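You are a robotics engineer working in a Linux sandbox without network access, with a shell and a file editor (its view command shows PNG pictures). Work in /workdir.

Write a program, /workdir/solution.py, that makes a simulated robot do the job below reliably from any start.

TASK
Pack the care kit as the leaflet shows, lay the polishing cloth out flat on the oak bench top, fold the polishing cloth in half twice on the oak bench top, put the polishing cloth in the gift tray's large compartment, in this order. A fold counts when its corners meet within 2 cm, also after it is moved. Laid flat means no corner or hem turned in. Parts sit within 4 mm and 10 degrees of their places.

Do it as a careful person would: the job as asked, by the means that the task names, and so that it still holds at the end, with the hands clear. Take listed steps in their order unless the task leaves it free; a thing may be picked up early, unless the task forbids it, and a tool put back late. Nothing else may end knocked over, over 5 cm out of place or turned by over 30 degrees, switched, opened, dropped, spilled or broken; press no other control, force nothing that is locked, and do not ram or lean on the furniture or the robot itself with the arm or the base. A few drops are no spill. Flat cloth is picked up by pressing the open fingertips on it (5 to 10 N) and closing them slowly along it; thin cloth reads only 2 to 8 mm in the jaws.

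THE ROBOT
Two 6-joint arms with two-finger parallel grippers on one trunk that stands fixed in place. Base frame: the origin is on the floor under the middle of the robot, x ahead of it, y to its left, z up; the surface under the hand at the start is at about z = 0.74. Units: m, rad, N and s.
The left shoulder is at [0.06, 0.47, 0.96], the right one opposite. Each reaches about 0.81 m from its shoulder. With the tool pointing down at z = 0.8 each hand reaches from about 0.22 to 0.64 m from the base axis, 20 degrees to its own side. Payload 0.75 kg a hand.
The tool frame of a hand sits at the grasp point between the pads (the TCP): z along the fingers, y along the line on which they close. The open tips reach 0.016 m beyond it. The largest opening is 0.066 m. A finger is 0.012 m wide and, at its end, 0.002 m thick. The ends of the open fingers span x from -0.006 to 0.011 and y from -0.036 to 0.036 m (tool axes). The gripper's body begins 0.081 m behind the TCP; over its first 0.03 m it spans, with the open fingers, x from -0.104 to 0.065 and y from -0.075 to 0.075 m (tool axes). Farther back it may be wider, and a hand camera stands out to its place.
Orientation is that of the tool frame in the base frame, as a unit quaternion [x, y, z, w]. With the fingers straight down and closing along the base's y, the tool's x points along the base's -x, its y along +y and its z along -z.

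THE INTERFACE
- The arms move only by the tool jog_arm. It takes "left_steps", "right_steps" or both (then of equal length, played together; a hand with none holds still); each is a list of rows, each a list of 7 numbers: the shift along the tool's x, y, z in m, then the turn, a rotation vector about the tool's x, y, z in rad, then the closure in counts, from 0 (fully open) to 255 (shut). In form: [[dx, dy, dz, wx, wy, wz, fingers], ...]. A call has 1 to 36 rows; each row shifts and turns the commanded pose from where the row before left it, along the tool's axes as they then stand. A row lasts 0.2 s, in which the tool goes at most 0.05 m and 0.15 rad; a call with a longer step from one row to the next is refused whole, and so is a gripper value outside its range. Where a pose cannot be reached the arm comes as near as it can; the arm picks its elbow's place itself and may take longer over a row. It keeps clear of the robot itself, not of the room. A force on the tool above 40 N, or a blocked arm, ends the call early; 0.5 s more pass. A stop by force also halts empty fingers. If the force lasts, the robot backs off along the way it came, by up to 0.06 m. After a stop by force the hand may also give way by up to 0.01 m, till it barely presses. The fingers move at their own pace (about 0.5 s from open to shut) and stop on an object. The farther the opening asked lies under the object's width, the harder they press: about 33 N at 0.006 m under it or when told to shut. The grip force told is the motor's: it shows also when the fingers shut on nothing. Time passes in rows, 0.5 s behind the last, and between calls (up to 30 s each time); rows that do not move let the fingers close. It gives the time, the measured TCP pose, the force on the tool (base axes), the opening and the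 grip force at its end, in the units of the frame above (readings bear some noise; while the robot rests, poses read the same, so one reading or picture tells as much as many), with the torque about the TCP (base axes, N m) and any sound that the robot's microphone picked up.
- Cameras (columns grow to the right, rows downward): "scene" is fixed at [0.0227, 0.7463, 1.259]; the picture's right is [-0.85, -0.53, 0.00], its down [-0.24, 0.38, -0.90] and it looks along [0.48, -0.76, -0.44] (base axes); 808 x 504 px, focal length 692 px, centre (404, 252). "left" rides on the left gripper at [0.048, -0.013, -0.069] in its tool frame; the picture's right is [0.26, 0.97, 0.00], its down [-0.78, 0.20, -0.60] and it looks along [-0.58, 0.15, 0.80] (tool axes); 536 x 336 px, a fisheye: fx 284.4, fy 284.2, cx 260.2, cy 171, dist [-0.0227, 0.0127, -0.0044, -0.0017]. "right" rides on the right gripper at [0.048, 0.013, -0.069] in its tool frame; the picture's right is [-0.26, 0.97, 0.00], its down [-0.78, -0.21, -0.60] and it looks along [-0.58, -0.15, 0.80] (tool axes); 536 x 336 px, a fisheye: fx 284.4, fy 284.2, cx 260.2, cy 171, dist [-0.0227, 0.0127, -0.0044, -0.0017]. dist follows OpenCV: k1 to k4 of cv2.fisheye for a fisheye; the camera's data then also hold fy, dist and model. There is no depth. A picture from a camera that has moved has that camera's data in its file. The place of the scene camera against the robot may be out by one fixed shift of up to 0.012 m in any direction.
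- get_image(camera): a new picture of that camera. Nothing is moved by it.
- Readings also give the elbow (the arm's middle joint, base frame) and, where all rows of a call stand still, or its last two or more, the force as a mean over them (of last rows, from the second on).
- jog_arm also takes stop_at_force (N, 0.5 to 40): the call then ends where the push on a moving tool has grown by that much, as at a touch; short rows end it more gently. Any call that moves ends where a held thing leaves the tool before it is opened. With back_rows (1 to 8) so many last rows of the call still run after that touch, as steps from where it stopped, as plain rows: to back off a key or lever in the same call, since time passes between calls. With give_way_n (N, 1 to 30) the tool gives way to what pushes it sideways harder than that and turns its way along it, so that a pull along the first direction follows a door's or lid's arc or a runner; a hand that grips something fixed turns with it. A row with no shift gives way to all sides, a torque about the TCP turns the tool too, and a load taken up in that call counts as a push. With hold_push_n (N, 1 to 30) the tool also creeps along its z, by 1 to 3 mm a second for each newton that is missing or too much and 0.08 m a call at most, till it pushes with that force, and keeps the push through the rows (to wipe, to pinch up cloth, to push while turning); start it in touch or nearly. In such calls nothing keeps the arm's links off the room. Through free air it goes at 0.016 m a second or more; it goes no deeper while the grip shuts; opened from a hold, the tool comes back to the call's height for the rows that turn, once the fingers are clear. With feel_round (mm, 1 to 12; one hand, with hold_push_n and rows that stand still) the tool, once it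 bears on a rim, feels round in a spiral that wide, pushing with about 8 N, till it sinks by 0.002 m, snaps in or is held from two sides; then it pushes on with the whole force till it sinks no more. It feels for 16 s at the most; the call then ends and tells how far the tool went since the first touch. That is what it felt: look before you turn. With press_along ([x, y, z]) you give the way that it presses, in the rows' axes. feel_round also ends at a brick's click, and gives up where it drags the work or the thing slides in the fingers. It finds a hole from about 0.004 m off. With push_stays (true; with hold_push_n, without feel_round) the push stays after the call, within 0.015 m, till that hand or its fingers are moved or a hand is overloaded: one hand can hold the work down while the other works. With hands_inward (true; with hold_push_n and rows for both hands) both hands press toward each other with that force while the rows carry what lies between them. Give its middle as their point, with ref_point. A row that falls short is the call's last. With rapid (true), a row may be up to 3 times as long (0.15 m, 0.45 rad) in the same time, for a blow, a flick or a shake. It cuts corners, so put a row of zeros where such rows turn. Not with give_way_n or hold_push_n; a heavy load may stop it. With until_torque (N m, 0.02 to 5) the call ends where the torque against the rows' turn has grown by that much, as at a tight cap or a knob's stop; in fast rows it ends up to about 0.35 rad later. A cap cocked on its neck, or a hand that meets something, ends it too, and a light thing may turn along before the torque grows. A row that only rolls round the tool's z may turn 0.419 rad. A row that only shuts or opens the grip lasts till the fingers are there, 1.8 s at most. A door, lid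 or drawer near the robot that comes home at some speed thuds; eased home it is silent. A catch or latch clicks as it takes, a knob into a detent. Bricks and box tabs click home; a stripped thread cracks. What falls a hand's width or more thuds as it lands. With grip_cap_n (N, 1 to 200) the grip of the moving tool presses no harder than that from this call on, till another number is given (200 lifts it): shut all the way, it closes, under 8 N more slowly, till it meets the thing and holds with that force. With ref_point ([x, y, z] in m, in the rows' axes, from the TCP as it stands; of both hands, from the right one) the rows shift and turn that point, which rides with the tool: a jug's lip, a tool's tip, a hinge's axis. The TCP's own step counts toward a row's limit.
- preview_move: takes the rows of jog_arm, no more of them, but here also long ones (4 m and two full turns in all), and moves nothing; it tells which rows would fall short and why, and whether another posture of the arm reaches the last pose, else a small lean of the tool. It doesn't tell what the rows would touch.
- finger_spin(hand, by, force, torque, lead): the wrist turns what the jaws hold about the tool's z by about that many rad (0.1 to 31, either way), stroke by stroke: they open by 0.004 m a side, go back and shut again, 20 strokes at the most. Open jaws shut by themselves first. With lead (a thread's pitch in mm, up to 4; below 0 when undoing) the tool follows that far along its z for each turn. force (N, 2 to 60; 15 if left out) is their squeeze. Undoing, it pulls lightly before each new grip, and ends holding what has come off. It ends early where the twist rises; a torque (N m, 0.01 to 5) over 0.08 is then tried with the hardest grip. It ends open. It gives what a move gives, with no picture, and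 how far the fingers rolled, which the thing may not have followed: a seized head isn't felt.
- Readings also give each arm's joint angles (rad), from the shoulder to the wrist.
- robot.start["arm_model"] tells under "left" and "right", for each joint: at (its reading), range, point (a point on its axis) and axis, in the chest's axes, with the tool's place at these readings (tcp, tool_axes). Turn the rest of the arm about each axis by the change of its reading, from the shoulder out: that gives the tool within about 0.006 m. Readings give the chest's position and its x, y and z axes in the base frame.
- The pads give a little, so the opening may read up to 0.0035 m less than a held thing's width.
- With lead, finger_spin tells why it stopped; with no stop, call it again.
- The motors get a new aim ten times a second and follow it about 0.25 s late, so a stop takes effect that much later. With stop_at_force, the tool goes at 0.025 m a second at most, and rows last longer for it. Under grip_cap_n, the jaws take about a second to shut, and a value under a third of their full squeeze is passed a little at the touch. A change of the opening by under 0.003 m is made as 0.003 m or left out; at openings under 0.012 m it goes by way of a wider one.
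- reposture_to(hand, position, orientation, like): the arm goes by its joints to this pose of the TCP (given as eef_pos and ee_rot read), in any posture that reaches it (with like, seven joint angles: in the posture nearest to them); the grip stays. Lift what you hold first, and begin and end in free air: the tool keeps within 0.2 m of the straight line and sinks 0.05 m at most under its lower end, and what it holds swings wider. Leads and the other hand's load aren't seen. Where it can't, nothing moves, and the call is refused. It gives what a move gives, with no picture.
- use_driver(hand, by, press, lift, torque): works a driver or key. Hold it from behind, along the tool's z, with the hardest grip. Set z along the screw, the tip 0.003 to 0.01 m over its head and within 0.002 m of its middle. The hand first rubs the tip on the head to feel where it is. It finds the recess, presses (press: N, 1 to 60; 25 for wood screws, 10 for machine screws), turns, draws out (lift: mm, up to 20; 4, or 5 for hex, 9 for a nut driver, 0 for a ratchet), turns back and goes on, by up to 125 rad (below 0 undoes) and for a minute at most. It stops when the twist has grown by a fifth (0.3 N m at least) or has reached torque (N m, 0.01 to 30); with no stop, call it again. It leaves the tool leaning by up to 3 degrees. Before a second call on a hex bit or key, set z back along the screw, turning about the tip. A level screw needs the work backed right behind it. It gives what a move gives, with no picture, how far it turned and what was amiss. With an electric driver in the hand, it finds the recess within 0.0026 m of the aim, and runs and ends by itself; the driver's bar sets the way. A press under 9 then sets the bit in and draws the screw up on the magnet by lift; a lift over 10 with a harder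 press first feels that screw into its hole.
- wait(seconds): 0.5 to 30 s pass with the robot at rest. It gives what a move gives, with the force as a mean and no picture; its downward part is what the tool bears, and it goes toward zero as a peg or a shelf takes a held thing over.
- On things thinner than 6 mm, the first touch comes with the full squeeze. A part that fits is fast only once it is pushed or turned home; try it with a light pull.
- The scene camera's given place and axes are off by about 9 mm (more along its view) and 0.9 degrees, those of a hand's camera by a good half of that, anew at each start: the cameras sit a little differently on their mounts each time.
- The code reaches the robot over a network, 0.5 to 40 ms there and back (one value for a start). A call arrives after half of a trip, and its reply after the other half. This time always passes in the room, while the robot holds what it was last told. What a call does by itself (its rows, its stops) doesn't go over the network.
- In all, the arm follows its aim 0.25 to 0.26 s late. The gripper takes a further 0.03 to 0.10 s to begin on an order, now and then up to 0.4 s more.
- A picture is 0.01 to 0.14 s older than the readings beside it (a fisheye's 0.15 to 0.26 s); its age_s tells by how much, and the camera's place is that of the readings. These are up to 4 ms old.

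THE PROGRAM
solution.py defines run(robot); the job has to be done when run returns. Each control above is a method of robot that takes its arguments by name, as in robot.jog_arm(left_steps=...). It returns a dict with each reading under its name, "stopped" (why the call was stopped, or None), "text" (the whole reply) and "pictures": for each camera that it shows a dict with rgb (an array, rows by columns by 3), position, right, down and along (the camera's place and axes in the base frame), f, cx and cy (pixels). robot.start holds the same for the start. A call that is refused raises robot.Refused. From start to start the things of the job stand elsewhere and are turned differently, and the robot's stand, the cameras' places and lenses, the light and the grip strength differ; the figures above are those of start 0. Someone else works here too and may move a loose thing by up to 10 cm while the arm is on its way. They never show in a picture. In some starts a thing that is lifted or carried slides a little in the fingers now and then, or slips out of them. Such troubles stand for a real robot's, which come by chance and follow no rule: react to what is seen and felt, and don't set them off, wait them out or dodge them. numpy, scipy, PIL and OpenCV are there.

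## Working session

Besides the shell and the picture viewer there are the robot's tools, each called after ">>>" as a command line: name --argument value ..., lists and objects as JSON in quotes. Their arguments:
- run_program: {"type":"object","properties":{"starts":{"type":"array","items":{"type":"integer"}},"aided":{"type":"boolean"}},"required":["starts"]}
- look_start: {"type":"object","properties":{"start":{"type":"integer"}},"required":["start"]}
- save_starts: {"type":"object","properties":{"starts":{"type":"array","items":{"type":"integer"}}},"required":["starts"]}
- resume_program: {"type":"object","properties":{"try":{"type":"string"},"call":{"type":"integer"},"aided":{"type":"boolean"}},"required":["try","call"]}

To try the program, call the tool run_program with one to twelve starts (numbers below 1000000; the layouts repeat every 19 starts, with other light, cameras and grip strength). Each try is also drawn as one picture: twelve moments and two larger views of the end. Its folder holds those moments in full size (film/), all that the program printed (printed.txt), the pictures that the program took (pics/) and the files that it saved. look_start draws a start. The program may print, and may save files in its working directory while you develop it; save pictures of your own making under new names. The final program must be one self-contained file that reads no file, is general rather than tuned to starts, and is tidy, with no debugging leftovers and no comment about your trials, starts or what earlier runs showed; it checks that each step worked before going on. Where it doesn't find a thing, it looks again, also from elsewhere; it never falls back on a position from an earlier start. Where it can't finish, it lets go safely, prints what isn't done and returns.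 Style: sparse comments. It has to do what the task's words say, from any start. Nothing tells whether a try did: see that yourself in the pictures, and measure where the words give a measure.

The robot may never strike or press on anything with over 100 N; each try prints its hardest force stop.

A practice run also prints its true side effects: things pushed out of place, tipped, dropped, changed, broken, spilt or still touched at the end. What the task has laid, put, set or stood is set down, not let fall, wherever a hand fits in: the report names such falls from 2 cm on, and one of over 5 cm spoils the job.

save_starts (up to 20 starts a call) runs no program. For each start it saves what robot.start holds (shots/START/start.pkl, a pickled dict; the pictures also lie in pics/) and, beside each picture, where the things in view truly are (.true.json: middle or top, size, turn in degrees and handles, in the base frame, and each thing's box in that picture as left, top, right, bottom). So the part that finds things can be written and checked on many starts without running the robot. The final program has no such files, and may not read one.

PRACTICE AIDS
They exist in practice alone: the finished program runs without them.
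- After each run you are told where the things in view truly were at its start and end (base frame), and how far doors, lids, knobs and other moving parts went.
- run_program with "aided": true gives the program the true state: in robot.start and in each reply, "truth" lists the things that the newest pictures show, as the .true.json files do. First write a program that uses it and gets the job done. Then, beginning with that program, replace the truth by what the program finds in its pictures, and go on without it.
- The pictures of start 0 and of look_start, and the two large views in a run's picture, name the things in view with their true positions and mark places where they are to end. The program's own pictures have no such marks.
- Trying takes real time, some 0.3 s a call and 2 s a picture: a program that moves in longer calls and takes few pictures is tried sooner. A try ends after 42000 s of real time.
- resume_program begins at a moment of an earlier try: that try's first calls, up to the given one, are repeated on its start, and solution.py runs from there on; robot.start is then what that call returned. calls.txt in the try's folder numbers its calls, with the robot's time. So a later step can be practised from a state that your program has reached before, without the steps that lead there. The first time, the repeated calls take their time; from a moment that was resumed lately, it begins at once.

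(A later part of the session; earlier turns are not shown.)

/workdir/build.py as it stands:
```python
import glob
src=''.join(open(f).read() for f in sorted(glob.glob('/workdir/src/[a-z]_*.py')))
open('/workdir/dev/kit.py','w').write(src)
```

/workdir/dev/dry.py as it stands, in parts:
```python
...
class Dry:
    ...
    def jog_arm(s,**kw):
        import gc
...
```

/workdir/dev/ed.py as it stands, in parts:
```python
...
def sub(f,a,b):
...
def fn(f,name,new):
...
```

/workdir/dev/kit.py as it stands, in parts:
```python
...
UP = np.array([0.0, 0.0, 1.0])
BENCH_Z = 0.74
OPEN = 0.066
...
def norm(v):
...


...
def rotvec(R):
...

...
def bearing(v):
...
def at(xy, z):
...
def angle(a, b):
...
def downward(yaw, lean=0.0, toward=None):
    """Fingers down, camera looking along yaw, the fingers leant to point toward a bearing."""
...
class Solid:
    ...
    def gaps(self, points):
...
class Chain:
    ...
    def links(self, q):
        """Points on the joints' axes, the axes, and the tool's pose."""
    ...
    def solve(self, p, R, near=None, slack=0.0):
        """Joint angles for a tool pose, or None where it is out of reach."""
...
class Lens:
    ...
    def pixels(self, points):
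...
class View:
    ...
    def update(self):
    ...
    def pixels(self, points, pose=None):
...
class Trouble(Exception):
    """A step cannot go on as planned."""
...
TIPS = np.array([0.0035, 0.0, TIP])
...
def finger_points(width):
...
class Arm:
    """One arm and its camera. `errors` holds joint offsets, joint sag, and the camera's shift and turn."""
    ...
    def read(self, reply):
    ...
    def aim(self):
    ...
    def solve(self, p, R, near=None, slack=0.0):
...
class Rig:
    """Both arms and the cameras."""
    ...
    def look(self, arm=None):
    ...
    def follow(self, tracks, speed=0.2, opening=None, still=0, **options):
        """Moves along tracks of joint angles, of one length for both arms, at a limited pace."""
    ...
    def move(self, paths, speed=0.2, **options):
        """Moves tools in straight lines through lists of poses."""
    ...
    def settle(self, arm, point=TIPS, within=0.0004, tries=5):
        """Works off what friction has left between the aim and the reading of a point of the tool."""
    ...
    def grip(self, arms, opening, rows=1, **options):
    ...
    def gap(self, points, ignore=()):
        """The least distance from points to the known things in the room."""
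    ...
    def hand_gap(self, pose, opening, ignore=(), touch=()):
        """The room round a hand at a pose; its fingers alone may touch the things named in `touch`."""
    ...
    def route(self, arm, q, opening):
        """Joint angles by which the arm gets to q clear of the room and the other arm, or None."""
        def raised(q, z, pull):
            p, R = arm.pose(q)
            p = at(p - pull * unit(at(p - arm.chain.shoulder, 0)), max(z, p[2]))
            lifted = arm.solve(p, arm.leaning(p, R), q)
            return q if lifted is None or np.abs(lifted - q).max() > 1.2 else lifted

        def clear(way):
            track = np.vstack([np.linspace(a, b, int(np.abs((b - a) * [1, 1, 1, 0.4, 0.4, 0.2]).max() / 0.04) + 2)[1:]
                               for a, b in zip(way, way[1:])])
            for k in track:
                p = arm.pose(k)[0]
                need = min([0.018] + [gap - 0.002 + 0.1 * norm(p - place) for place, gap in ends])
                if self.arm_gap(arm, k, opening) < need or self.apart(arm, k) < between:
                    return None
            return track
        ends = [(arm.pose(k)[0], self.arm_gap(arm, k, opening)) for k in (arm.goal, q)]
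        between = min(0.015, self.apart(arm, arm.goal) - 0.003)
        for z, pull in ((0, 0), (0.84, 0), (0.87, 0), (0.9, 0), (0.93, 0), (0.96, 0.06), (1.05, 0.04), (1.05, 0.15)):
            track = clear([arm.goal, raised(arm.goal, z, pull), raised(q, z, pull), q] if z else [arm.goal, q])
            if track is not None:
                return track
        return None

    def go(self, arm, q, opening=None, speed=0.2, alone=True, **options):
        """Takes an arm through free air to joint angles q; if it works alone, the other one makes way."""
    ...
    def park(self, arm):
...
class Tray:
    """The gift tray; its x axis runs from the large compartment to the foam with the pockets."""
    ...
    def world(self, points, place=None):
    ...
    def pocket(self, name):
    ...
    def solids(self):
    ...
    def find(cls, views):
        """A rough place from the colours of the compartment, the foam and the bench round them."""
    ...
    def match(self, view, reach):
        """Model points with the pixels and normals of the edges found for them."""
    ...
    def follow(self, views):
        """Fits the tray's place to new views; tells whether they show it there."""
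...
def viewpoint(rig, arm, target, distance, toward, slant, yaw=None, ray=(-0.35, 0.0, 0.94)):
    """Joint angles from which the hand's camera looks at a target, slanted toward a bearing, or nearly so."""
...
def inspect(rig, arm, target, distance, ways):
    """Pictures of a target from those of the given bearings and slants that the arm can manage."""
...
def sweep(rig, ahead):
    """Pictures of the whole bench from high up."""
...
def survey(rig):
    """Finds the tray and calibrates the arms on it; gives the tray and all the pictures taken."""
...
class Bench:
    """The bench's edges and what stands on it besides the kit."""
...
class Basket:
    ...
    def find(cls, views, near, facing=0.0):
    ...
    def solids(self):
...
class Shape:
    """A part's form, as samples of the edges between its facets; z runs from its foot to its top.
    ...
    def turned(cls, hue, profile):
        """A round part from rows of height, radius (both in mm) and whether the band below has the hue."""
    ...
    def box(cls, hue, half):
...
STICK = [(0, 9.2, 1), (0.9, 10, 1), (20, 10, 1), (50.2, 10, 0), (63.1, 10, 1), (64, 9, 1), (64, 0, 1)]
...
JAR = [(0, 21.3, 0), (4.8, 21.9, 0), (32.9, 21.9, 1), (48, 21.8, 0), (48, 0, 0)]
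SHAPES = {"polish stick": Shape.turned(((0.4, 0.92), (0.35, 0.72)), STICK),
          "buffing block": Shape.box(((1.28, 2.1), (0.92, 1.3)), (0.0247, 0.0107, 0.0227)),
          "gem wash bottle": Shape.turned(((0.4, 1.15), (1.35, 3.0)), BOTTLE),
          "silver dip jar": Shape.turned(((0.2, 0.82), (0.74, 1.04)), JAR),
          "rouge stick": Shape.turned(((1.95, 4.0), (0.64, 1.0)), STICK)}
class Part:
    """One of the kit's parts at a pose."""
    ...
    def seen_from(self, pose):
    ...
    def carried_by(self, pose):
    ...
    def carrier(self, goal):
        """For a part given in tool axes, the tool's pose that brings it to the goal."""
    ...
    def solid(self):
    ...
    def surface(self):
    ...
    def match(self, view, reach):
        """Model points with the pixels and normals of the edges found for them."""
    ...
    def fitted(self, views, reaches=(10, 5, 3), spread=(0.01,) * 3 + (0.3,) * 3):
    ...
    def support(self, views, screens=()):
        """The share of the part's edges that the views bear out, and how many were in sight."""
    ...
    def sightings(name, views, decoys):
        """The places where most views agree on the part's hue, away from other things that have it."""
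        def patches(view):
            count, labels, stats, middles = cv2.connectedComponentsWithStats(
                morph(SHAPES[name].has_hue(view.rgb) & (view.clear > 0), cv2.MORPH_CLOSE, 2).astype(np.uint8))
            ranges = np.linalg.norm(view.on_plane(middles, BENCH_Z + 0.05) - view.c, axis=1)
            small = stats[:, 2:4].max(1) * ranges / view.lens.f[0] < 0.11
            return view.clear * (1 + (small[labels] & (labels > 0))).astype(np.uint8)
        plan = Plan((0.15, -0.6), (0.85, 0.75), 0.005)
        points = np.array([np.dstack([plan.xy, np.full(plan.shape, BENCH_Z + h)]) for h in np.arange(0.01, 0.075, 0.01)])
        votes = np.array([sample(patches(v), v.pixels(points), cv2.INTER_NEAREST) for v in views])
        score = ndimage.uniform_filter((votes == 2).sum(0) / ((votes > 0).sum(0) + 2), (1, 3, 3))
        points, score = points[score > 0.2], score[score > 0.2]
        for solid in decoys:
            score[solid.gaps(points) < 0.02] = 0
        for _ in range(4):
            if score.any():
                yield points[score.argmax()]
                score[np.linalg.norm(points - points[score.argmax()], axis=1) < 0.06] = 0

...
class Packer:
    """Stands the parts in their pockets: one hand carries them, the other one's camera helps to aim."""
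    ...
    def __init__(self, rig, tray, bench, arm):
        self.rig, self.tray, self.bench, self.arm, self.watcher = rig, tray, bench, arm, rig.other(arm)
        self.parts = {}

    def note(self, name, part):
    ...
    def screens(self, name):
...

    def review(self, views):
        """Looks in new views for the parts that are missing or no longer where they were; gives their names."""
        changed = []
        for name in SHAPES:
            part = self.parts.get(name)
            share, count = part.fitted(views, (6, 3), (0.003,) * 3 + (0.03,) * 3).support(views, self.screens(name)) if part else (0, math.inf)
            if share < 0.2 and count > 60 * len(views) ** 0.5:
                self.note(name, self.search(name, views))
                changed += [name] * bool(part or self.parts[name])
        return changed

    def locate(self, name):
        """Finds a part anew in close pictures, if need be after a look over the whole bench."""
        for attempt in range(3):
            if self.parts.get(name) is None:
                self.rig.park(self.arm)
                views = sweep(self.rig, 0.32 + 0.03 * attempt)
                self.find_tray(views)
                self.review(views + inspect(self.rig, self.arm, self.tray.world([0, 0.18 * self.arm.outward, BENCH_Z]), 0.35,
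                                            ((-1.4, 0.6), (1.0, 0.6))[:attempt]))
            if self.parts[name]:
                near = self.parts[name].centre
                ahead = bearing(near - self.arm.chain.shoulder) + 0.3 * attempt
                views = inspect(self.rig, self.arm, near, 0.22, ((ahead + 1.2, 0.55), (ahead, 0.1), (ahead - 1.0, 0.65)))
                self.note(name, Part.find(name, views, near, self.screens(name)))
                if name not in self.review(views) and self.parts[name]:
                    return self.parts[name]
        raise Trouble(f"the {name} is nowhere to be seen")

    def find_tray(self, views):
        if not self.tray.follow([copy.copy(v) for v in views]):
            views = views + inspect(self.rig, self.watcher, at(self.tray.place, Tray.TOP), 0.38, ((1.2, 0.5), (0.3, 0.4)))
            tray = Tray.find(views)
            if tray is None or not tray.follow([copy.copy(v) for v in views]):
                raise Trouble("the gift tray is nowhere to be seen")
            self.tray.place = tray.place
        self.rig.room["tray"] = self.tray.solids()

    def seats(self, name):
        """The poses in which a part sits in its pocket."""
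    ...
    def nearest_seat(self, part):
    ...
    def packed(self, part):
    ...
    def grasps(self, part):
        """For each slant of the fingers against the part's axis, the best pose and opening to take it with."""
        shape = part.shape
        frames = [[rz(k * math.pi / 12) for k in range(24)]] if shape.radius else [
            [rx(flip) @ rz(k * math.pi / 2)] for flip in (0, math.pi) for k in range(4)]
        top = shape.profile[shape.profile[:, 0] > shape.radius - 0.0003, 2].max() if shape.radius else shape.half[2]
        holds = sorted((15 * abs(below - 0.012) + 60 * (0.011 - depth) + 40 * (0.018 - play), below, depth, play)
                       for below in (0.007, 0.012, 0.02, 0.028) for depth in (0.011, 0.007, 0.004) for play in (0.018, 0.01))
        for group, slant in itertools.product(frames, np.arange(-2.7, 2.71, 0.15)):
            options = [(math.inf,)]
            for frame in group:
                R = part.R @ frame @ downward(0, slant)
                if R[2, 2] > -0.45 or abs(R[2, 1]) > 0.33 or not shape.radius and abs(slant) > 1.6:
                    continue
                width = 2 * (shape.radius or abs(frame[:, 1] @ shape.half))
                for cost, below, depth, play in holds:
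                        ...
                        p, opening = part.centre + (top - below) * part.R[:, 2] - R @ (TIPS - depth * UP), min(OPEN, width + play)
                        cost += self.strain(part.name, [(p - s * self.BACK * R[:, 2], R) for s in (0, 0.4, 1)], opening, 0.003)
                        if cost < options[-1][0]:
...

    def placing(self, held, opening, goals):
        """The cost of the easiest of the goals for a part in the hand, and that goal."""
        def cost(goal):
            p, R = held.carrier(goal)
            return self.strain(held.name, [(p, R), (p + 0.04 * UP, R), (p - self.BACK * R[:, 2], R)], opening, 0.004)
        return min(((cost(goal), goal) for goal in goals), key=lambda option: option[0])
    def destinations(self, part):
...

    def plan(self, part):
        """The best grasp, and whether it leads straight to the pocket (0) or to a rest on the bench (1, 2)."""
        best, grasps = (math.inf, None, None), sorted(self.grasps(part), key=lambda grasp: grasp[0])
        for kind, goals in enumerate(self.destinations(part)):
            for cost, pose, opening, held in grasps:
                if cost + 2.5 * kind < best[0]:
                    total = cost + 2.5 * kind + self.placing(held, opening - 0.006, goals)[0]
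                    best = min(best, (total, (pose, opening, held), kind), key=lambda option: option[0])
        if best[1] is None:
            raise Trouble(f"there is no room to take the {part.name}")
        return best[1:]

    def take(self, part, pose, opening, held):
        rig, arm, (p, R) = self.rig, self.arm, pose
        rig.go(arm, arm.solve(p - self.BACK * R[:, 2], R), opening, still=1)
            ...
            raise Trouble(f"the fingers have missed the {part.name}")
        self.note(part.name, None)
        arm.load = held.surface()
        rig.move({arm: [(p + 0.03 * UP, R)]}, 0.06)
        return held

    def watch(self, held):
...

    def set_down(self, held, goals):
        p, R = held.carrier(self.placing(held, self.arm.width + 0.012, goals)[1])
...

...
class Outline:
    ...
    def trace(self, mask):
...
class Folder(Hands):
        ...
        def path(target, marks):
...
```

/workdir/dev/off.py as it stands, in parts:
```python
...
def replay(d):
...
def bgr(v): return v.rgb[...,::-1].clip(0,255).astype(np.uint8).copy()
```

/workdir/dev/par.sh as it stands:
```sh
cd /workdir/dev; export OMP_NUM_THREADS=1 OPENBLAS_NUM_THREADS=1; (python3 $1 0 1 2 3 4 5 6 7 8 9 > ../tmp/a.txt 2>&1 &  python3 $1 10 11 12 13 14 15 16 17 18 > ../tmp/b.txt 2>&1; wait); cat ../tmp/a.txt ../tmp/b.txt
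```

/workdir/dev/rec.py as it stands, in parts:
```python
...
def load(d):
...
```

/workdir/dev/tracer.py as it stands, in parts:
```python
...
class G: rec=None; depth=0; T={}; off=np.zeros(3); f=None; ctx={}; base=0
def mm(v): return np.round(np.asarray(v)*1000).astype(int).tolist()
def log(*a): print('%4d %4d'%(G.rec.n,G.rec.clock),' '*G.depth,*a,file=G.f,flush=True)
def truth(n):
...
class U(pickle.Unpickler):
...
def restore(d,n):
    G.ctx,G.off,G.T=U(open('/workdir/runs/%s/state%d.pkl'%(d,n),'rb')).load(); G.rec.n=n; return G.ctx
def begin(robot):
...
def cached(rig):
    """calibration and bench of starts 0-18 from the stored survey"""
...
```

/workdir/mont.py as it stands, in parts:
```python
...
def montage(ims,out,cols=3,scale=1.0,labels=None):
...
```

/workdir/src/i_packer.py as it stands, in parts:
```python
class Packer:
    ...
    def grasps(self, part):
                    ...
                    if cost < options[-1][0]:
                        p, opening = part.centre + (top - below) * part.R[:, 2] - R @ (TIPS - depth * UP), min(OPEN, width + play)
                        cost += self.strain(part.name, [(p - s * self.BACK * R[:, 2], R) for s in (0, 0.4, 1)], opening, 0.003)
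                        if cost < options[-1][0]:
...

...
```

```bash
cd /workdir && python3 - <<'E'
import sys; sys.path[:0]=['/workdir/dev']
from ed import *
sub('h','''SHAPES = {"polish stick": Shape.turned(((0.4, 0.92), (0.35, 0.72)), STICK),
          "buffing block": Shape.box(((1.28, 2.1), (0.92, 1.3)), (0.0247, 0.0107, 0.0227)),
''','''SHAPES = {"buffing block": Shape.box(((1.28, 2.1), (0.92, 1.3)), (0.0247, 0.0107, 0.0227)),
          "polish stick": Shape.turned(((0.4, 0.92), (0.35, 0.72)), STICK),
''')
sub('i','        self.parts = {}\n','        self.parts, self.held = {}, None\n')
fn('i','search','''
    def sightings(self, name, views):
        return Part.sightings(name, views, self.rig.room.get("leaflet", []))
''')
fn('i','review','''
    def review(self, views):
        """Looks in new views for the parts that are missing or no longer where they were."""
        for name in SHAPES:
            if self.parts.get(name):
                part = self.parts[name].fitted(views, (6, 3), (0.003,) * 3 + (0.03,) * 3)
                share, count = part.support(views, self.screens(name))
                if share > 0.25 or count < 100 * len(views) ** 0.5:
                    continue
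            found = (Part.find(name, views, near, self.screens(name)) for near in self.sightings(name, views))
            self.note(name, next(filter(None, found), None))

    def likely_places(self, name):
        for _ in range(2):
            if self.parts.get(name):
                yield self.parts[name].centre
        for ahead in (0.32, 0.38):
            for arm in self.rig.arms:
                self.rig.park(arm)
            views = sweep(self.rig, ahead)
            views += inspect(self.rig, self.arm, at(self.tray.place + (0, 0.17 * self.arm.outward, 0), BENCH_Z), 0.35,
                             ((-1.4, 0.6), (ahead, 0.5)))
            self.find_tray(views)
            self.review(views)
            yield from self.sightings(name, views)
''')
fn('i','locate','''
    def locate(self, name):
        """Finds a part anew in close pictures, if need be after a look over the whole bench."""
        for attempt, near in enumerate(self.likely_places(name)):
            ahead = bearing(near - self.arm.chain.shoulder) + 0.4 * math.sin(2 * attempt)
            views = inspect(self.rig, self.arm, near, 0.22, ((ahead + 1.2, 0.6), (ahead, 0.15), (ahead - 1.0, 0.65)))
            self.note(name, Part.find(name, views, near, self.screens(name)))
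            found = self.parts[name]
            self.review(views)
            if found:
                return found
        raise Trouble(f"the {name} is nowhere to be seen")
''')
fn('i','strain','''
    def strain(self, name, poses, opening, ample):
        """A cost for how awkward and tight some poses of the hand are; infinite if one cannot be taken."""
        joints = [self.arm.solve(*pose, None, 0.012) for pose in poses]
        if any(q is None or q[4] < 0.2 or abs(q[3]) > 1.5 or np.abs(q - joints[0]).max() > 1 for q in joints):
            return math.inf
        room = min(self.rig.hand_gap(pose, opening, (name,), ("bench", "board")) for pose in poses)
        floor = self.rig.gap(poses[0][0] + finger_points(round(opening, 3)) @ poses[0][1].T, (name,))
        if room < 0.003 or floor < 0.001:
            return math.inf
        stretch = norm(self.arm.chain.links(joints[0])[0][3] - self.arm.chain.shoulder) / self.arm.chain.span
        return 200 * max(0.0, ample - room) + 0.1 * abs(joints[0][5]) + max(0.0, 0.6 - joints[0][4]) + 10 * max(0.0, stretch - 0.93)
''')
sub('i','''        holds = sorted((15 * abs(below - 0.012) + 60 * (0.011 - depth) + 40 * (0.018 - play), below, depth, play)
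                       for below in (0.007, 0.012, 0.02, 0.028) for depth in (0.011, 0.007, 0.004) for play in (0.018, 0.01))
        for group, slant in itertools.product(frames, np.arange(-2.7, 2.71, 0.15)):
''','''        for group, slant in itertools.product(frames, np.arange(-2.7, 2.71, 0.15)):
            holds = sorted((20 * abs(below - 0.007 - 0.01 * abs(slant)) + 60 * (0.011 - depth) + 60 * (0.018 - play), below, depth, play)
                           for below in (0.008, 0.015, 0.022, 0.03) for depth in (0.011, 0.007, 0.004) for play in (0.018, 0.011))
''')
sub('i','for s in (0, 0.4, 1)], opening, 0.003)','for s in (0, 0.4, 1)], opening, 0.011)')
sub('i','R)], opening, 0.004)','R)], opening, 0.007)')
fn('i','plan','''
    def plan(self, part):
        """The best grasp, and whether it leads straight to the pocket (0) or to a rest on the bench (1, 2)."""
        grasps = sorted(self.grasps(part), key=lambda grasp: grasp[0])
        for kind, goals in enumerate(self.destinations(part)):
            least, best = math.inf, None
            for cost, pose, opening, held in grasps:
                total = cost + self.placing(held, opening - 0.006, goals)[0] if cost < least else math.inf
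                if total < least:
                    least, best = total, (pose, opening, held)
            if best:
                return best, kind
        raise Trouble(f"there is no room to take the {part.name}")
''')
sub('i','''        self.note(part.name, None)
        arm.load = held.surface()
        rig.move({arm: [(p + 0.03 * UP, R)]}, 0.06)
        return held
''','''        self.note(part.name, None)
        self.held, arm.load = held, held.surface()
        rig.move({arm: [(p + 0.03 * UP, R)]}, 0.06)
''')
fn('i','watch','''
    def watch(self):
        """Measures with both hands' cameras how the part sits in the hand; tells whether the tray is there."""
        views = [self.rig.look(arm) for arm in self.rig.arms]
        if not self.tray.follow(views):
            return False
        part = self.held.carried_by(self.arm.pose()).fitted(views, (14, 10, 5, 3))
        if part.support(views)[0] < 0.35:
            part = Part.find(part.name, views, part.centre) or part
        if part.support(views)[0] < 0.2:
            raise Trouble(f"the {part.name} cannot be seen in the hand")
        self.held, self.rig.room["tray"] = part.seen_from(self.arm.pose()), self.tray.solids()
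        return True

    def bring(self):
        """Holds the part over its pocket, with the other hand's camera beside it."""
        rig, arm = self.rig, self.arm
        cost, seat = self.placing(self.held, arm.width + 0.012, self.seats(self.held.name))
        if cost == math.inf:
            raise Trouble(f"the {seat.name}'s pocket is out of reach")
        p, R = self.held.carrier(seat)
        rig.go(arm, arm.solve(p + 0.04 * UP, R), speed=0.15)
        for distance, aside in itertools.product((0.25, 0.32), (0.75, 0.4, 1.1)):
            toward = self.tray.yaw + aside * arm.outward
            q = viewpoint(rig, self.watcher, at(seat.centre, Tray.TOP + 0.015), distance, toward, 0.95, toward)
            with contextlib.suppress(Trouble):
                return rig.go(self.watcher, q, OPEN, alone=False, still=1)

    def lower(self, height, speed):
        p, R = self.held.carrier(self.nearest_seat(self.held.carried_by(self.arm.pose())))
        self.rig.move({self.arm: [(p + height * UP, R)]}, speed, trust=0)
''')
fn('i','insert','''
    def insert(self):
        arm, depth = self.arm, Tray.TOP - Tray.FLOOR
        self.bring()
        for _ in range(9):
            if not self.watch():
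                self.find_tray([])
                self.bring()
                continue
            (p, R), held = arm.pose(), self.held
            foot = held.centre - held.R[:, 2] * held.shape.half[2] * np.sign(R[2] @ held.R[:, 2])
            miss = p + R @ foot - self.tray.pocket(held.name)
            if norm(miss[:2]) > 0.0007 or miss[2] > depth + 0.008:
                self.lower(depth + 0.004, 0.04)
                self.rig.settle(arm, foot)
                continue
            self.lower(depth - 0.005, 0.02)
            if arm.pose()[0][2] - arm.aim()[0][2] < 0.0025:
                self.lower(0.0, 0.03)
                return self.release()
            self.lower(depth + 0.012, 0.04)
        raise Trouble(f"the {self.held.name} does not go into its pocket")
''')
fn('i','set_down','''
    def set_down(self):
        arm, held = self.arm, self.held
        for goals in self.destinations(held.carried_by(arm.pose()))[1:]:
            cost, goal = self.placing(held, arm.width + 0.012, goals)
            if cost < math.inf:
                p, R = held.carrier(goal)
                self.rig.go(arm, arm.solve(p + 0.03 * UP, R), speed=0.15, trust=1)
                self.rig.move({arm: [(p - 0.002 * UP, R)]}, 0.03, trust=0)
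                return self.release()
        raise Trouble(f"the {held.name} cannot be set down")
''')
fn('i','release','''
    def release(self):
        rig, arm = self.rig, self.arm
        if self.held and arm.width > 0.01:
            self.note(self.held.name, self.held.carried_by(arm.pose()))
        if arm.opening < arm.width + 0.002:
            rig.grip([arm], min(OPEN, arm.width + 0.012), 3)
        self.held, arm.load, (p, R) = None, np.zeros((0, 3)), arm.aim()
        rig.move({arm: [(p - self.BACK * R[:, 2], R)]}, 0.06, still=1)

    def confirm(self, name):
        """Whether both cameras show a part that was just let go sitting in its pocket."""
        views = [self.rig.look(arm) for arm in self.rig.arms]
        self.tray.follow(views)
        self.note(name, self.parts[name].fitted(views))
        return self.packed(self.parts[name]) and self.parts[name].support(views, self.screens(name))[0] > 0.3

    def advance(self, name):
        """Takes a part one step toward its pocket; tells whether it sits there."""
        self.rig.park(self.watcher)
        part = self.locate(name)
        if self.packed(part):
            return True
        grasp, kind = self.plan(part)
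        self.take(part, *grasp)
        self.set_down() if kind else self.insert()
        return not kind and self.confirm(name)

    def pack(self, views):
        self.review(views)
        todo = list(SHAPES)
        for _ in range(30):
            try:
                if self.advance(todo[0]):
                    todo.pop(0)
            except Trouble:
                todo.append(todo.pop(0))
                with contextlib.suppress(Trouble):
                    self.set_down() if self.held and self.arm.width > 0.01 else self.release()
            todo += [name for name, part in self.parts.items() if name not in todo and not (part and self.packed(part))]
            if not todo:
                return
        raise Trouble("not in its pocket: " + ", ".join(todo))
''')
sub('i','if not self.tray.follow([copy.copy(v) for v in views]):\n            views = views +','if not (views and self.tray.follow([copy.copy(v) for v in views])):\n            views = views +')
sub('h','''        for solid in decoys:
            score[solid.gaps(points) < 0.02] = 0''','''        for solid in decoys:
            score[solid.gaps(points) < 0.025] = 0''')
E
python3 build.py
cat > dev/x_pack.py <<'E'
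import sys; sys.path[:0]=['/workdir/dev']
from tracer import *
def pst():
    n=G.ctx.get('name'); t=truth(n)
    return '' if not t else 'T%s t%d'%(mm(np.array(t['centre'])+G.off-[0,0,.74]),t['tilt'])
Part.brief=lambda p:'%s t%.1f'%(mm(p.centre-[0,0,.74]),math.degrees(angle(p.R[:,2],UP)))
_adv=Packer.advance
def adv(s,n): G.ctx['name']=n; return _adv(s,n)
Packer.advance=adv
_w=Packer.watch
def watch(s):
    h0=s.held; t0=s.tray.place.copy(); r=_w(s); p=s.held.carried_by(s.arm.pose()); foot=p.centre-p.R[:,2]*p.shape.half[2]*np.sign(p.R[2,2]); se=s.nearest_seat(p)
    log('  miss',((foot-s.tray.pocket(p.name))*1000).round(1),'rot',np.degrees(rotvec(p.R@se.R.T)).round(1),'dheld',((s.held.centre-h0.centre)*1000).round(1),'%.1f'%math.degrees(angle(s.held.R[:,2],h0.R[:,2])),'dtray',((s.tray.place-t0)*1000).round(1)); return r
Packer.watch=watch
_play=Rig.play
def play(s,rows,*a,**k):
    _play(s,rows,*a,**k)
    if G.rec.tag in('take','insert','lower') and s.left in rows: log('    lag',((s.left.pose()[0]-s.left.aim()[0])*1000).round(1),((s.left.q-s.left.goal)*1000).round(1),(s.left.lead/Arm.LAG).round(1),s.left.force.round())
Rig.play=play
_pl=Packer.plan
def plan(s,p):
    g,k=_pl(s,p); log('  plan kind',k,'lean %.0f'%math.degrees(angle(g[0][1][:,2],-UP)),'slant %.0f'%math.degrees(angle(g[2].R[:,2],-UP)),'held',mm(g[2].centre)); return g,k
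Packer.plan=plan
trace(Packer,'advance locate take bring lower insert set_down release confirm find_tray',saving=('advance',),state=pst)
def setup(robot):
    rig=Rig(begin(robot)); tray,views=survey(rig); bench=Bench(views[10:],tray); rig.room.update(bench.solids)
    if truth('gift tray'): G.off=at(tray.place[:2]-truth('gift tray')['centre'][:2],0)
    pk=Packer(rig,tray,bench,rig.left); G.ctx=dict(f=pk,pk=pk,quiet=('board',))
    return rig,tray,bench,views,pk
@guarded
def run(robot):
    rig,tray,bench,views,pk=setup(robot)
    pk.pack(views)
E
grep -n "Bench(" dev/*.py | grep -v kit.py; cp dev/x_pack.py solution.py; sh dev/par.sh p6.py
```

```text
dev/m2.py:10:    b=Bench(V[:22],tray); B=Basket.find(V[:22],Outline(V[:12],.76).centre)
dev/m5.py:3:    L,arms,V,tray,T=get(k); b=Bench(V[:22],tray); B=Basket.find(V[:22],Outline(V[:12],.76).centre)
dev/x_pack.py:26:    rig=Rig(begin(robot)); tray,views=survey(rig); bench=Bench(views[10:],tray); rig.room.update(bench.solids)
 0 |buf k0 s25 g25/4 |pol k0 s34 g12/7 |gem k2 s111 g9/40 k0 s51 g23/3 |sil k0 s8 g30/7 |rou k0 s8 g60/6 13s
 1 |buf k0 s34 g12/10 |pol k0 s34 g39/7 |gem k0 s17 g13/7 |sil k0 s17 g32/7 |rou k0 s8 g58/6 11s
 2 |buf k0 s51 g22/6 |pol k0 s51 g30/9 |gem k0 s17 g19/7 |sil k0 s8 g20/7 |rou k0 s8 g57/6 10s
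 3 |buf k1 s-42 g15/16 k1 s0 g57/57 k1 s0 g57/57 |pol k0 s34 g13/26 |gem k0 s17 g23/9 |sil k0 s8 g67/7 |rou k0 s8 g61/6 13s
 4 |buf k0 s25 g11/4 |pol k0 s60 g21/6 |gem k2 s103 g48/60 k0 s51 g28/3 |sil k0 s8 g41/7 |rou k0 s8 g76/6 12s
 5 |buf k0 s25 g11/4 |pol k0 s51 g27/9 |gem k0 s17 g81/7 |sil k0 s8 g41/7 |rou k0 s8 g45/6 11s
 6 |buf k0 s17 g54/4 |pol k0 s17 g11/14 |gem k2 s94 g31/29 k0 s51 g28/10 |sil k0 s8 g19/7 |rou k0 s8 g102/6 13s
 7 |buf k0 s34 g15/5 there is no free way for the right arm |pol k0 s34 g12/13 |gem k0 s17 g33/7 |sil k0 s8 g42/7 |rou k0 s17 g21/7 9s
 8 |buf k0 s51 g26/6 |pol k0 s34 g11/7 |gem k0 s17 g14/7 |sil k0 s8 g48/7 |rou k2 s103 g15/63 k0 s51 g18/14 13s
 9 |buf k1 s51 g20/11 k1 s0 g60/60 k1 s0 g60/60 |pol k0 s60 g16/7 a pose is out of reach |gem k0 s17 g23/9 |sil k0 s17 g50/7 |rou k0 s8 g82/6 12s
10 |buf k0 s-34 g17/5 |pol k0 s34 g12/11 |gem k2 s103 g44/54 k0 s51 g25/3 |sil k0 s8 g21/7 |rou k0 s51 g27/14 12s
11 |buf k0 s25 g42/4 |pol k0 s34 g10/13 |gem k0 s17 g20/7 |sil k0 s8 g14/7 |rou k0 s8 g87/6 14s
12 |buf k0 s34 g13/5 |pol k0 s34 g47/7 |gem k2 s111 g37/42 k0 s51 g21/3 |sil k0 s8 g30/7 |rou k0 s8 g10/8 10s
13 |buf k0 s-34 g12/5 |pol k0 s51 g18/9 |gem k0 s17 g48/7 |sil k0 s8 g17/7 |rou k0 s51 g28/16 12s
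14 |buf k0 s17 g28/4 |pol k0 s17 g39/11 |gem k2 s85 g20/56 k0 s51 g14/3 |sil k0 s8 g13/7 |rou k0 s8 g21/6 11s
15 |buf k1 s60 g7/21 k0 s-51 g16/6 |pol k0 s34 g11/7 |gem k0 s17 g66/7 |sil k0 s17 g46/7 |rou k0 s8 g45/6 13s
16 |buf k0 s42 g35/5 |pol k0 s51 g25/9 |gem k0 s17 g51/7 |sil k0 s8 g58/7 |rou k0 s51 g26/14 11s
17 |buf k0 s34 g10/5 |pol k0 s34 g12/13 |gem k0 s17 g34/7 |sil k0 s8 g36/7 |rou k0 s8 g47/6 12s
18 |buf k1 s34 g11/42 k0 s25 g65/4 |pol k0 s34 g32/7 |gem k0 s17 g24/7 |sil k0 s8 g29/7 |rou k0 s51 g27/14 13s
```

```bash
cd /workdir && python3 - <<'E'
import sys; sys.path[:0]=['/workdir/dev']
from ed import *
sub('i','''                        p, opening = part.centre + (top - below) * part.R[:, 2] - R @ (TIPS - depth * UP), min(OPEN, width + play)
''','''                        p = part.centre + (top - below) * part.R @ frame[:, 2] - R @ (TIPS - depth * UP)
                        opening = min(OPEN, width + play)
''')
sub('d','(0.96, 0.06), (1.05, 0.04), (1.05, 0.15)','(0.96, 0.06), (0.87, 0.15), (1.05, 0.04), (1.05, 0.15)')
sub('i','''        self.rig.park(self.watcher)
        part = self.locate(name)
''','''        with contextlib.suppress(Trouble):
            self.rig.park(self.watcher)
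        part = self.locate(name)
''')
sub('/workdir/dev/x_pack.py','Bench(views[10:],tray)','Bench(views,tray)')
E
python3 build.py; cp dev/x_pack.py solution.py; cd dev; python3 p6.py 3 7 9
```

```text
 3 |buf k0 s42 g5/3 |pol k0 s34 g13/13 |gem k0 s17 g23/7 |sil k0 s8 g67/7 |rou k0 s8 g61/6 10s
 7 |buf k0 s34 g15/5 |pol k0 s34 g12/13 |gem k0 s17 g33/7 |sil k0 s8 g42/7 |rou k0 s17 g21/7 9s
 9 |buf k1 s51 g19/17 k0 s25 g44/4 |pol k0 s-42 g18/10 |gem k0 s17 g23/7 |sil k0 s17 g50/7 |rou k0 s8 g82/6 12s
```

>>> run_program --starts '[0,13]' --aided true

```text
start 0: the program ran to its end; ended at 1514 s after 838 calls; force stops 0; side effects: none; picture: runs/046_start0/film.png
truly, at the start (base frame, m): silver dip jar middle [0.445, 0.251, 0.772], turned 136.0 degrees; gem wash bottle middle [0.594, 0.18, 0.755], turned -173.0 degrees; rouge stick middle [0.316, 0.266, 0.78], turned 77.0 degrees; polish stick middle [0.387, 0.24, 0.78], turned 2.0 degrees; buffing block middle [0.367, 0.295, 0.771], turned 167.0 degrees; polishing cloth middle [0.572, -0.428, 0.759], its own corners [[0.676, -0.353, 0.781], [0.496, -0.334, 0.745], [0.464, -0.491, 0.745], [0.646, -0.5, 0.747]], 40% lying open; oak bench top top [0.645, 0.085, 0.74], turned -90.0 degrees; gift tray's large compartment top [0.396, 0.085, 0.745], turned -90.0 degrees; care goods board middle [0.44, 0.265, 0.744], turned -90.0 degrees; gift tray middle [0.43, 0.085, 0.753], turned -90.0 degrees; care kit leaflet middle [0.77, 0.198, 0.873], turned -87.0 degrees
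truly, at the end (base frame, m): silver dip jar middle [0.431, 0.542, 0.764], turned 166.0 degrees; gem wash bottle middle [0.602, 0.097, 0.755], turned -173.0 degrees; rouge stick middle [0.423, 0.356, 0.772], turned 101.0 degrees; polish stick middle [0.37, 0.677, 0.772], turned -129.0 degrees; buffing block middle [0.476, 0.428, 0.763], turned 118.0 degrees; polishing cloth middle [0.572, -0.428, 0.759], its own corners [[0.676, -0.353, 0.781], [0.496, -0.334, 0.745], [0.464, -0.491, 0.745], [0.646, -0.5, 0.747]], 40% lying open; oak bench top top [0.645, 0.085, 0.74], turned -90.0 degrees; gift tray's large compartment top [0.396, 0.085, 0.745], turned -90.0 degrees; care goods board middle [0.44, 0.265, 0.744], turned -90.0 degrees; gift tray middle [0.43, 0.085, 0.753], turned -90.0 degrees; teal t-shirt middle [0.627, 0.63, 0.766], its own corners (two of the hem, then the upper outer ends) [[0.604, 0.685, 0.746], [0.651, 0.66, 0.742], [0.593, 0.621, 0.741], [0.773, 0.632, 0.747]], the middle of its top edge [0.665, 0.591, 0.742], 20% lying open; care kit leaflet middle [0.77, 0.198, 0.873], turned -87.0 degrees

start 13: the program ran to its end; ended at 1684 s after 842 calls; force stops 1, the hardest at 43 N; side effects: none; picture: runs/046_start13/film.png
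truly, at the start (base frame, m): silver dip jar middle [0.489, 0.235, 0.772], turned 81.0 degrees; gem wash bottle middle [0.398, 0.267, 0.786], turned -148.0 degrees; rouge stick middle [0.336, 0.341, 0.75], turned 180.0 degrees; polish stick middle [0.285, 0.35, 0.75], turned 6.0 degrees; buffing block middle [0.326, 0.265, 0.771], turned -90.0 degrees; polishing cloth middle [0.705, -0.418, 0.759], its own corners [[0.786, -0.319, 0.781], [0.607, -0.347, 0.745], [0.616, -0.507, 0.745], [0.795, -0.469, 0.747]], 40% lying open; oak bench top top [0.645, 0.085, 0.74], turned -90.0 degrees; gift tray's large compartment top [0.396, 0.085, 0.745], turned -90.0 degrees; gift tray middle [0.43, 0.085, 0.753], turned -90.0 degrees; care goods board middle [0.44, 0.265, 0.744], turned -90.0 degrees
truly, at the end (base frame, m): silver dip jar middle [0.425, 0.358, 0.764], turned 69.0 degrees; gem wash bottle middle [0.441, 0.507, 0.778], turned -119.0 degrees; rouge stick middle [0.408, 0.617, 0.772], turned -166.0 degrees; polish stick middle [0.407, 0.709, 0.772], turned -66.0 degrees; buffing block middle [0.48, 0.429, 0.765], turned -157.0 degrees; polishing cloth middle [0.705, -0.418, 0.759], its own corners [[0.786, -0.319, 0.781], [0.607, -0.347, 0.745], [0.616, -0.507, 0.745], [0.795, -0.469, 0.747]], 40% lying open; oak bench top top [0.645, 0.085, 0.74], turned -90.0 degrees; gift tray's large compartment top [0.396, 0.085, 0.745], turned -90.0 degrees; teal t-shirt middle [0.627, 0.63, 0.766], its own corners (two of the hem, then the upper outer ends) [[0.604, 0.685, 0.746], [0.651, 0.66, 0.742], [0.593, 0.621, 0.741], [0.773, 0.632, 0.747]], the middle of its top edge [0.665, 0.591, 0.742], 20% lying open; gift tray middle [0.43, 0.085, 0.753], turned -90.0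 degrees; care goods board middle [0.44, 0.265, 0.744], turned -90.0 degrees
```

```bash
cd /workdir; head -48 runs/046_start0/log.txt | cut -c1-170; grep -h RAISED runs/046_*/log.txt | grep advance | cut -d' ' -f4- | sed 's/.*RAISED//' | sort | uniq -c
```

```text
  46   73   locate@40 buffing block [369, 298, 30] t1.2 w66.0/66.0 T[367, 295, 31] t0
  46   73     plan kind 0 lean 27 slant 26 held [10, 0, 18]
  47   79        lag [ 1.1 -0.2 -0.9] [-1.2  4.3 -3.7  1.5 -2.4 -4.6] [-1. -1.  1.  1. -1.  1.] [12. -1. -4.]
  49   81        lag [ 1.4 -0.3  0.8] [-0.5  0.5 -5.6  4.1  2.7 -0.4] [-1.  1.  1. -1. -1.  1.] [2. 0. 6.]
  50   82        lag [-0.7 -1.1 -1. ] [-3.7  1.1  3.8 -7.7 -7.1  3. ] [-1.  1.  1. -1. -1.  1.] [3. 0. 5.]
  51   83        lag [-0.2 -0.1 -0.9] [ 0.6  4.3 -2.  -1.1  2.7  3. ] [ 0.8  1.  -0.8  0.8  0.8  1. ] [-9.  1.  3.]
  52   85        lag [-0.2 -0.1 -0.9] [ 0.6  4.3 -2.  -1.1  2.7  3. ] [ 0.8  1.  -0.8  0.8  0.8  1. ] [-6.  2.  3.]
  53   86        lag [-0.2 -0.1 -0.9] [ 0.6  4.3 -2.  -1.1  2.7  3. ] [ 0.8  1.  -0.8  0.8  0.8  1. ] [-7.  1.  4.]
  54   87        lag [0.  1.2 0.4] [ 1.2 -5.5  5.9  1.  -7.7 -0.7] [ 0.8 -1.  -1.   1.   1.  -1. ] [-1. -0. -9.]
  54   87   take@46   w20.8/66.0 T[368, 296, 62] t1
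  56   97    bring@54   w20.8/66.0 T[518, 38, 61] t2
  58   97      miss [-0.9  4.1 33.6] rot [ 0.8  0.3 -0. ] dheld [0. 0. 0.] 0.0 dtray [0. 0. 0.]
  62  106    find_tray@58 RAISED Trouble('the gift tray is nowhere to be seen')
  62  106   insert@54 RAISED Trouble('the gift tray is nowhere to be seen')
  62  106  advance@40 RAISED Trouble('the gift tray is nowhere to be seen')
  66  122   release@64   w33.0/66.0 T[474, 422, 23] t0
  66  122  set_down@62   w33.0/66.0 T[474, 422, 23] t0
  73  139   locate@67 polish stick [389, 244, 40] t0.5 w66.0/66.0 T[387, 240, 40] t0
  73  139     plan kind 0 lean 35 slant 34 held [13, 0, 18]
  74  147        lag [1.  1.3 1.7] [ 3.2 -6.3  5.5 11.4 -2.5 -6.2] [-1.  1.  1.  1. -1. -1.] [ 2. -3.  5.]
  76  149        lag [ 1.1 -0.5  0.5] [-1.2  2.5 -3.9  4.4  5.2 -1. ] [ 1.  1. -1.  1. -1. -1.] [-7.  7.  5.]
  77  150        lag [-0.1  0.   0.1] [ 1.  -0.9  0.2 -2.9 -1.7  4.5] [ 1.  1. -1.  1. -1. -1.] [-7.  6.  5.]
  78  152        lag [ 1.4 -0.7  0.1] [ 4.   0.5 -3.6 -3.3 -5.5  1.5] [ 1.  1. -1.  1. -1. -1.] [-4.  3.  3.]
  79  153        lag [ 1.4 -0.7  0.1] [ 4.   0.5 -3.6 -3.3 -5.5  1.5] [ 1.  1. -1.  1. -1. -1.] [-5.  3.  3.]
  80  154        lag [ 1.1  0.4 -1.3] [ 2.4  6.4 -5.7 -4.5  3.3 -0.6] [ 1. -1. -1. -1.  1.  1.] [-0.  1. -9.]
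  80  154   take@73   w18.5/66.0 T[388, 240, 69] t1
  82  162    bring@80   w18.5/66.0 T[515, -5, 72] t1
  84  162      miss [-4.2 -0.6 36.4] rot [ 0.4  0.5 -0. ] dheld [0. 0. 0.] 0.0 dtray [0. 0. 0.]
  88  168    find_tray@84 RAISED Trouble('the gift tray is nowhere to be seen')
  88  168   insert@80 RAISED Trouble('the gift tray is nowhere to be seen')
  88  168  advance@66 RAISED Trouble('the gift tray is nowhere to be seen')
  92  182   release@90   w30.6/66.0 T[373, 679, 32] t0
  92  182  set_down@88   w30.6/66.0 T[373, 679, 32] t0
 100  202   locate@93 gem wash bottle [597, 184, 17] t90.0 w65.5/66.0 T[594, 180, 15] t90
 100  202     plan kind 2 lean 31 slant 120 held [-12, 0, 14]
 101  206        lag [ 0.7  0.4 -2.3] [  1.6  12.3 -16.4   0.8  11.1  -0.4] [ 1.  1. -1. -1.  1. -1.] [-22.   4.   2.]
 102  206   take@100 RAISED Trouble('the gem wash bottle has moved')
 102  206  advance@92 RAISED Trouble('the gem wash bottle has moved')
 104  209  release@102   w52.5/66.0 T[604, 84, 15] t90
 116  228   locate@104 silver dip jar [448, 255, 32] t0.7 w65.5/66.0 T[445, 251, 32] t0
 116  228     plan kind 0 lean 9 slant 9 held [6, 0, 21]
 117  233        lag [2.8 0.8 0.9] [ 5.4  2.8 -8.3 -2.3  3.6  7.3] [-1.  1. -1.  1. -1. -1.] [-8.  5.  3.]
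 119  234        lag [-0.2  0.8 -0.2] [ 0.3 -0.7  2.1  3.6 -0.5  0.5] [ 1.   1.   0.7  0.3 -1.   1. ] [-2.  2.  5.]
 120  236        lag [ 2.4 -1.1 -0.1] [  0.1   7.2 -13.1   1.2   7.1  -2.3] [ 1.   1.  -1.   1.  -1.  -0.2] [-10.   5.   4.]
 121  236        lag [-1.4  0.9 -3.7] [ 0.9  6.   4.7 -2.5 -6.   2.7] [ 1.  -0.8  0.8  1.  -1.  -0.2] [13. -8. -6.]
 122  237        lag [-1.1  0.4 -0.2] [ 0.3 -1.3  2.8 -2.7  1.2  0.7] [-0.8 -0.8 -0.8  1.   0.8 -0.2] [-1.  1. -8.]
 123  238        lag [-0.9  0.   1.1] [ -4.   -4.2   3.   10.9   1.5 -14.3] [-0.8 -0.8 -0.8  1.   0.8 -0.2] [ 0.  0. -8.]
 124  240        lag [-0.5 -0.4  1.6] [-3.6 -5.2  2.8  8.   0.1 -4.3] [-0.8 -0.8 -0.8  1.   0.8 -0.2] [ 1.  1. -2.]
      1  Stopped('stopped in row 1 (left hand): the force on the tool passed its limit at 43 N (the readings are from a
      1  Trouble('the fingers have missed the polish stick')
      1  Trouble('the gem wash bottle cannot be set down')
      1  Trouble('the gem wash bottle has moved')
     56  Trouble('the gift tray is nowhere to be seen')
```

```bash
cd /workdir && cat > dev/pv.py <<'E'
"""pv.load_run(d) -> views by call number with the run's calibration"""
from off import *
import tracer,os
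def load_run(d):
    st=sorted(int(f[5:-4]) for f in os.listdir('/workdir/runs/'+d) if f.startswith('state'))
    ctx,off,T=tracer.U(open('/workdir/runs/%s/state%d.pkl'%(d,st[0]),'rb')).load()
    L,arms,V=replay('/workdir/runs/'+d); rig=ctx['f'].rig
    for a in rig.arms: arms[a.side].errors=a.errors
    for v in V: v.update()
    return ctx,{v.n:v for v in V},L,off
def state(d,n): return tracer.U(open('/workdir/runs/%s/state%d.pkl'%(d,n),'rb')).load()[0]
def dots(im,uv,c):
    for u in uv: cv2.circle(im,tuple(np.round(u).astype(int).tolist()),1,c,-1)
E
cat > dev/p7.py <<'E'
from pv import *
ctx,V,L,off=load_run('046_start0'); tray=ctx['pk'].tray; ims=[]
N=[n for n in V if V[n].tag=='insert'][:6]
for a,b in zip(N[::2],N[1::2]):
    vs=[V[a],V[b]]; p=tray.place.copy(); print(tray.follow(vs),tray.place-p)
    for v in vs:
        im=bgr(v); m=tray.match(v,3); dots(im,v.pixels(tray.world(tray.rims[0])),(0,255,255)); dots(im,m[1],(255,0,255)); ims.append(im)
        on=np.isclose(np.abs(m[0][:,:2]),tray.HALF); print(v.n,on.sum(0),(~on.any(1)).sum())
montage(ims[::2]+ims[1::2],'/workdir/tmp/m.png',3)
E
cd dev; python3 p7.py
```

```text
False [0. 0. 0.]
57 [9 6] 55
58 [8 0] 63
False [0. 0. 0.]
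83 [14  6] 17
84 [10  0] 46
False [0. 0. 0.]
129 [5 8] 35
130 [0 0] 14
```

View /workdir/tmp/m.png

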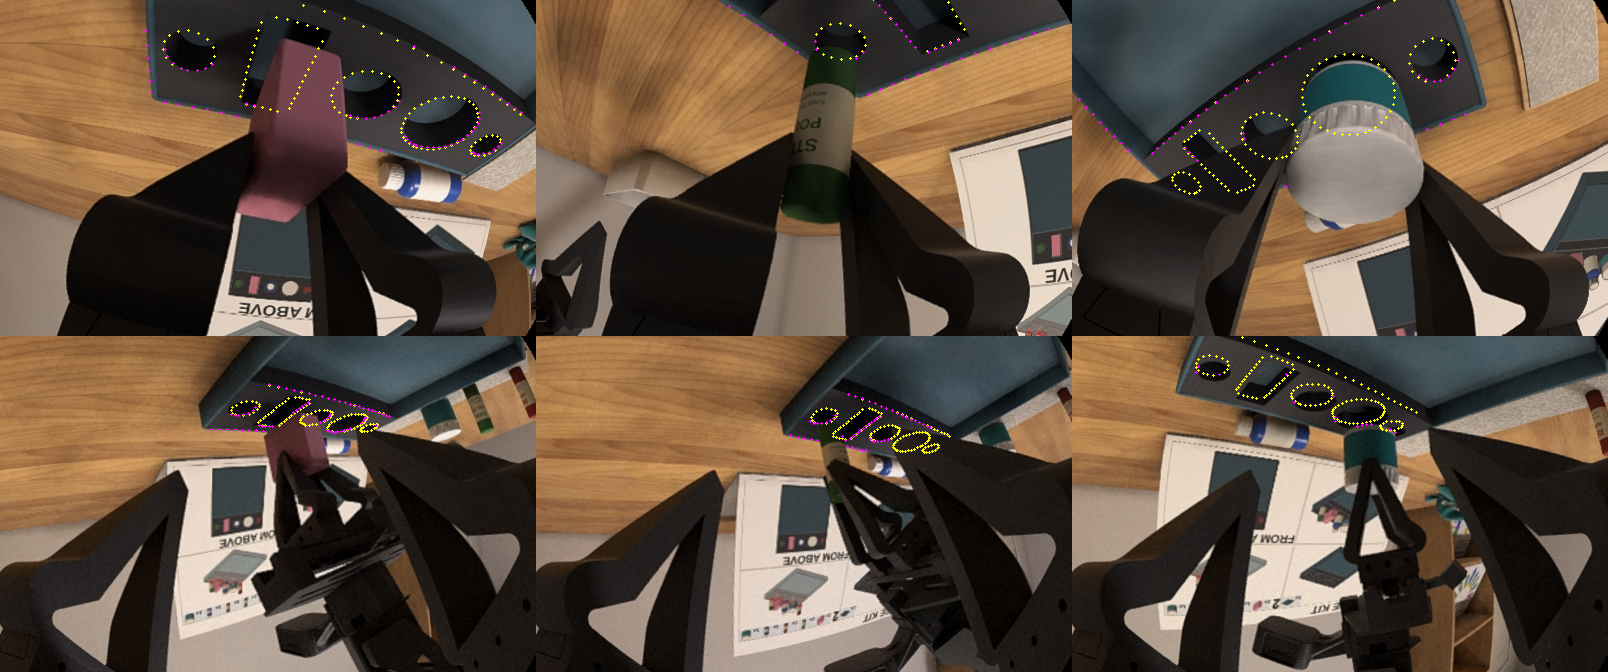

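```bash
cd /workdir && cat > solution.py <<'E'
import sys; sys.path[:0]=['/workdir/dev']
from tracer import *
@guarded
def run(robot):
    rig=Rig(begin(robot)); tray,bench,basket=cached(rig); arm=rig.left
    rig.park(rig.right); R=downward(-.7,.4)
    rig.go(arm,arm.solve(np.array([.519,.07,.87]),R),.02); rig.move({arm:[(np.array([.519,.07,.84]),R)]},.04,trust=0)
    for j,st,ns in ((0,.001,(8,-14,10)),(4,.002,(8,-14,10)),(2,.003,(7,-14)),(1,.002,(4,))):
        for n in ns:
            out=[]; oth=0
            for i in range(abs(n)):
                q0=arm.q.copy(); c=arm.goal+arm.lead; p0,R0=arm.chain.pose(c); arm.goal=arm.goal+np.eye(6)[j]*st*np.sign(n); p1,R1=arm.chain.pose(arm.goal+arm.lead)
                r=rig.robot.jog_arm(left_steps=[[*map(float,R0.T@(p1-p0)),*map(float,rotvec(R0.T@R1)),178]]); arm.read(r)
                d=(arm.q-q0)*1000; out.append(round(float(d[j]),1)); oth=oth+d
            log(j,st*np.sign(n),out,oth.round(1))
E
```

```text
(no output)
```

>>> run_program --starts '[1]'

```text
start 1: the program ran to its end; ended at 73 s after 92 calls; force stops 0; side effects: none; picture: runs/047_start1/film.png
truly, at the start (base frame, m): silver dip jar middle [0.44, 0.313, 0.769], turned 39.0 degrees; gem wash bottle middle [0.545, 0.292, 0.786], turned 25.0 degrees; rouge stick middle [0.502, 0.267, 0.78], turned -91.0 degrees; polish stick middle [0.381, 0.28, 0.78], turned 82.0 degrees; buffing block middle [0.295, 0.286, 0.771], turned -71.0 degrees; polishing cloth middle [0.577, -0.387, 0.759], its own corners [[0.698, -0.346, 0.781], [0.531, -0.275, 0.745], [0.455, -0.415, 0.745], [0.626, -0.478, 0.747]], 41% lying open; oak bench top top [0.645, 0.085, 0.74], turned -90.0 degrees; gift tray's large compartment top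 [0.396, 0.085, 0.745], turned -90.0 degrees; gift tray middle [0.43, 0.085, 0.753], turned -90.0 degrees; care goods board middle [0.435, 0.267, 0.744], turned -91.0 degrees; small basket middle [0.574, -0.384, 0.77], turned -119.0 degrees
truly, at the end (base frame, m): silver dip jar middle [0.44, 0.313, 0.769], turned 39.0 degrees; gem wash bottle middle [0.545, 0.292, 0.786], turned 25.0 degrees; rouge stick middle [0.502, 0.267, 0.78], turned -91.0 degrees; polish stick middle [0.381, 0.28, 0.78], turned 82.0 degrees; buffing block middle [0.295, 0.286, 0.771], turned -71.0 degrees; polishing cloth middle [0.577, -0.387, 0.759], its own corners [[0.698, -0.346, 0.781], [0.531, -0.275, 0.745], [0.455, -0.415, 0.745], [0.626, -0.478, 0.747]], 41% lying open; oak bench top top [0.645, 0.085, 0.74], turned -90.0 degrees; gift tray's large compartment top [0.396, 0.085, 0.745], turned -90.0 degrees; gift tray middle [0.43, 0.085, 0.753], turned -90.0 degrees; care goods board middle [0.435, 0.267, 0.744], turned -91.0 degrees; care kit leaflet middle [0.764, 0.177, 0.873], turned -80.0 degrees; small basket middle [0.574, -0.384, 0.77], turned -119.0 degrees
```

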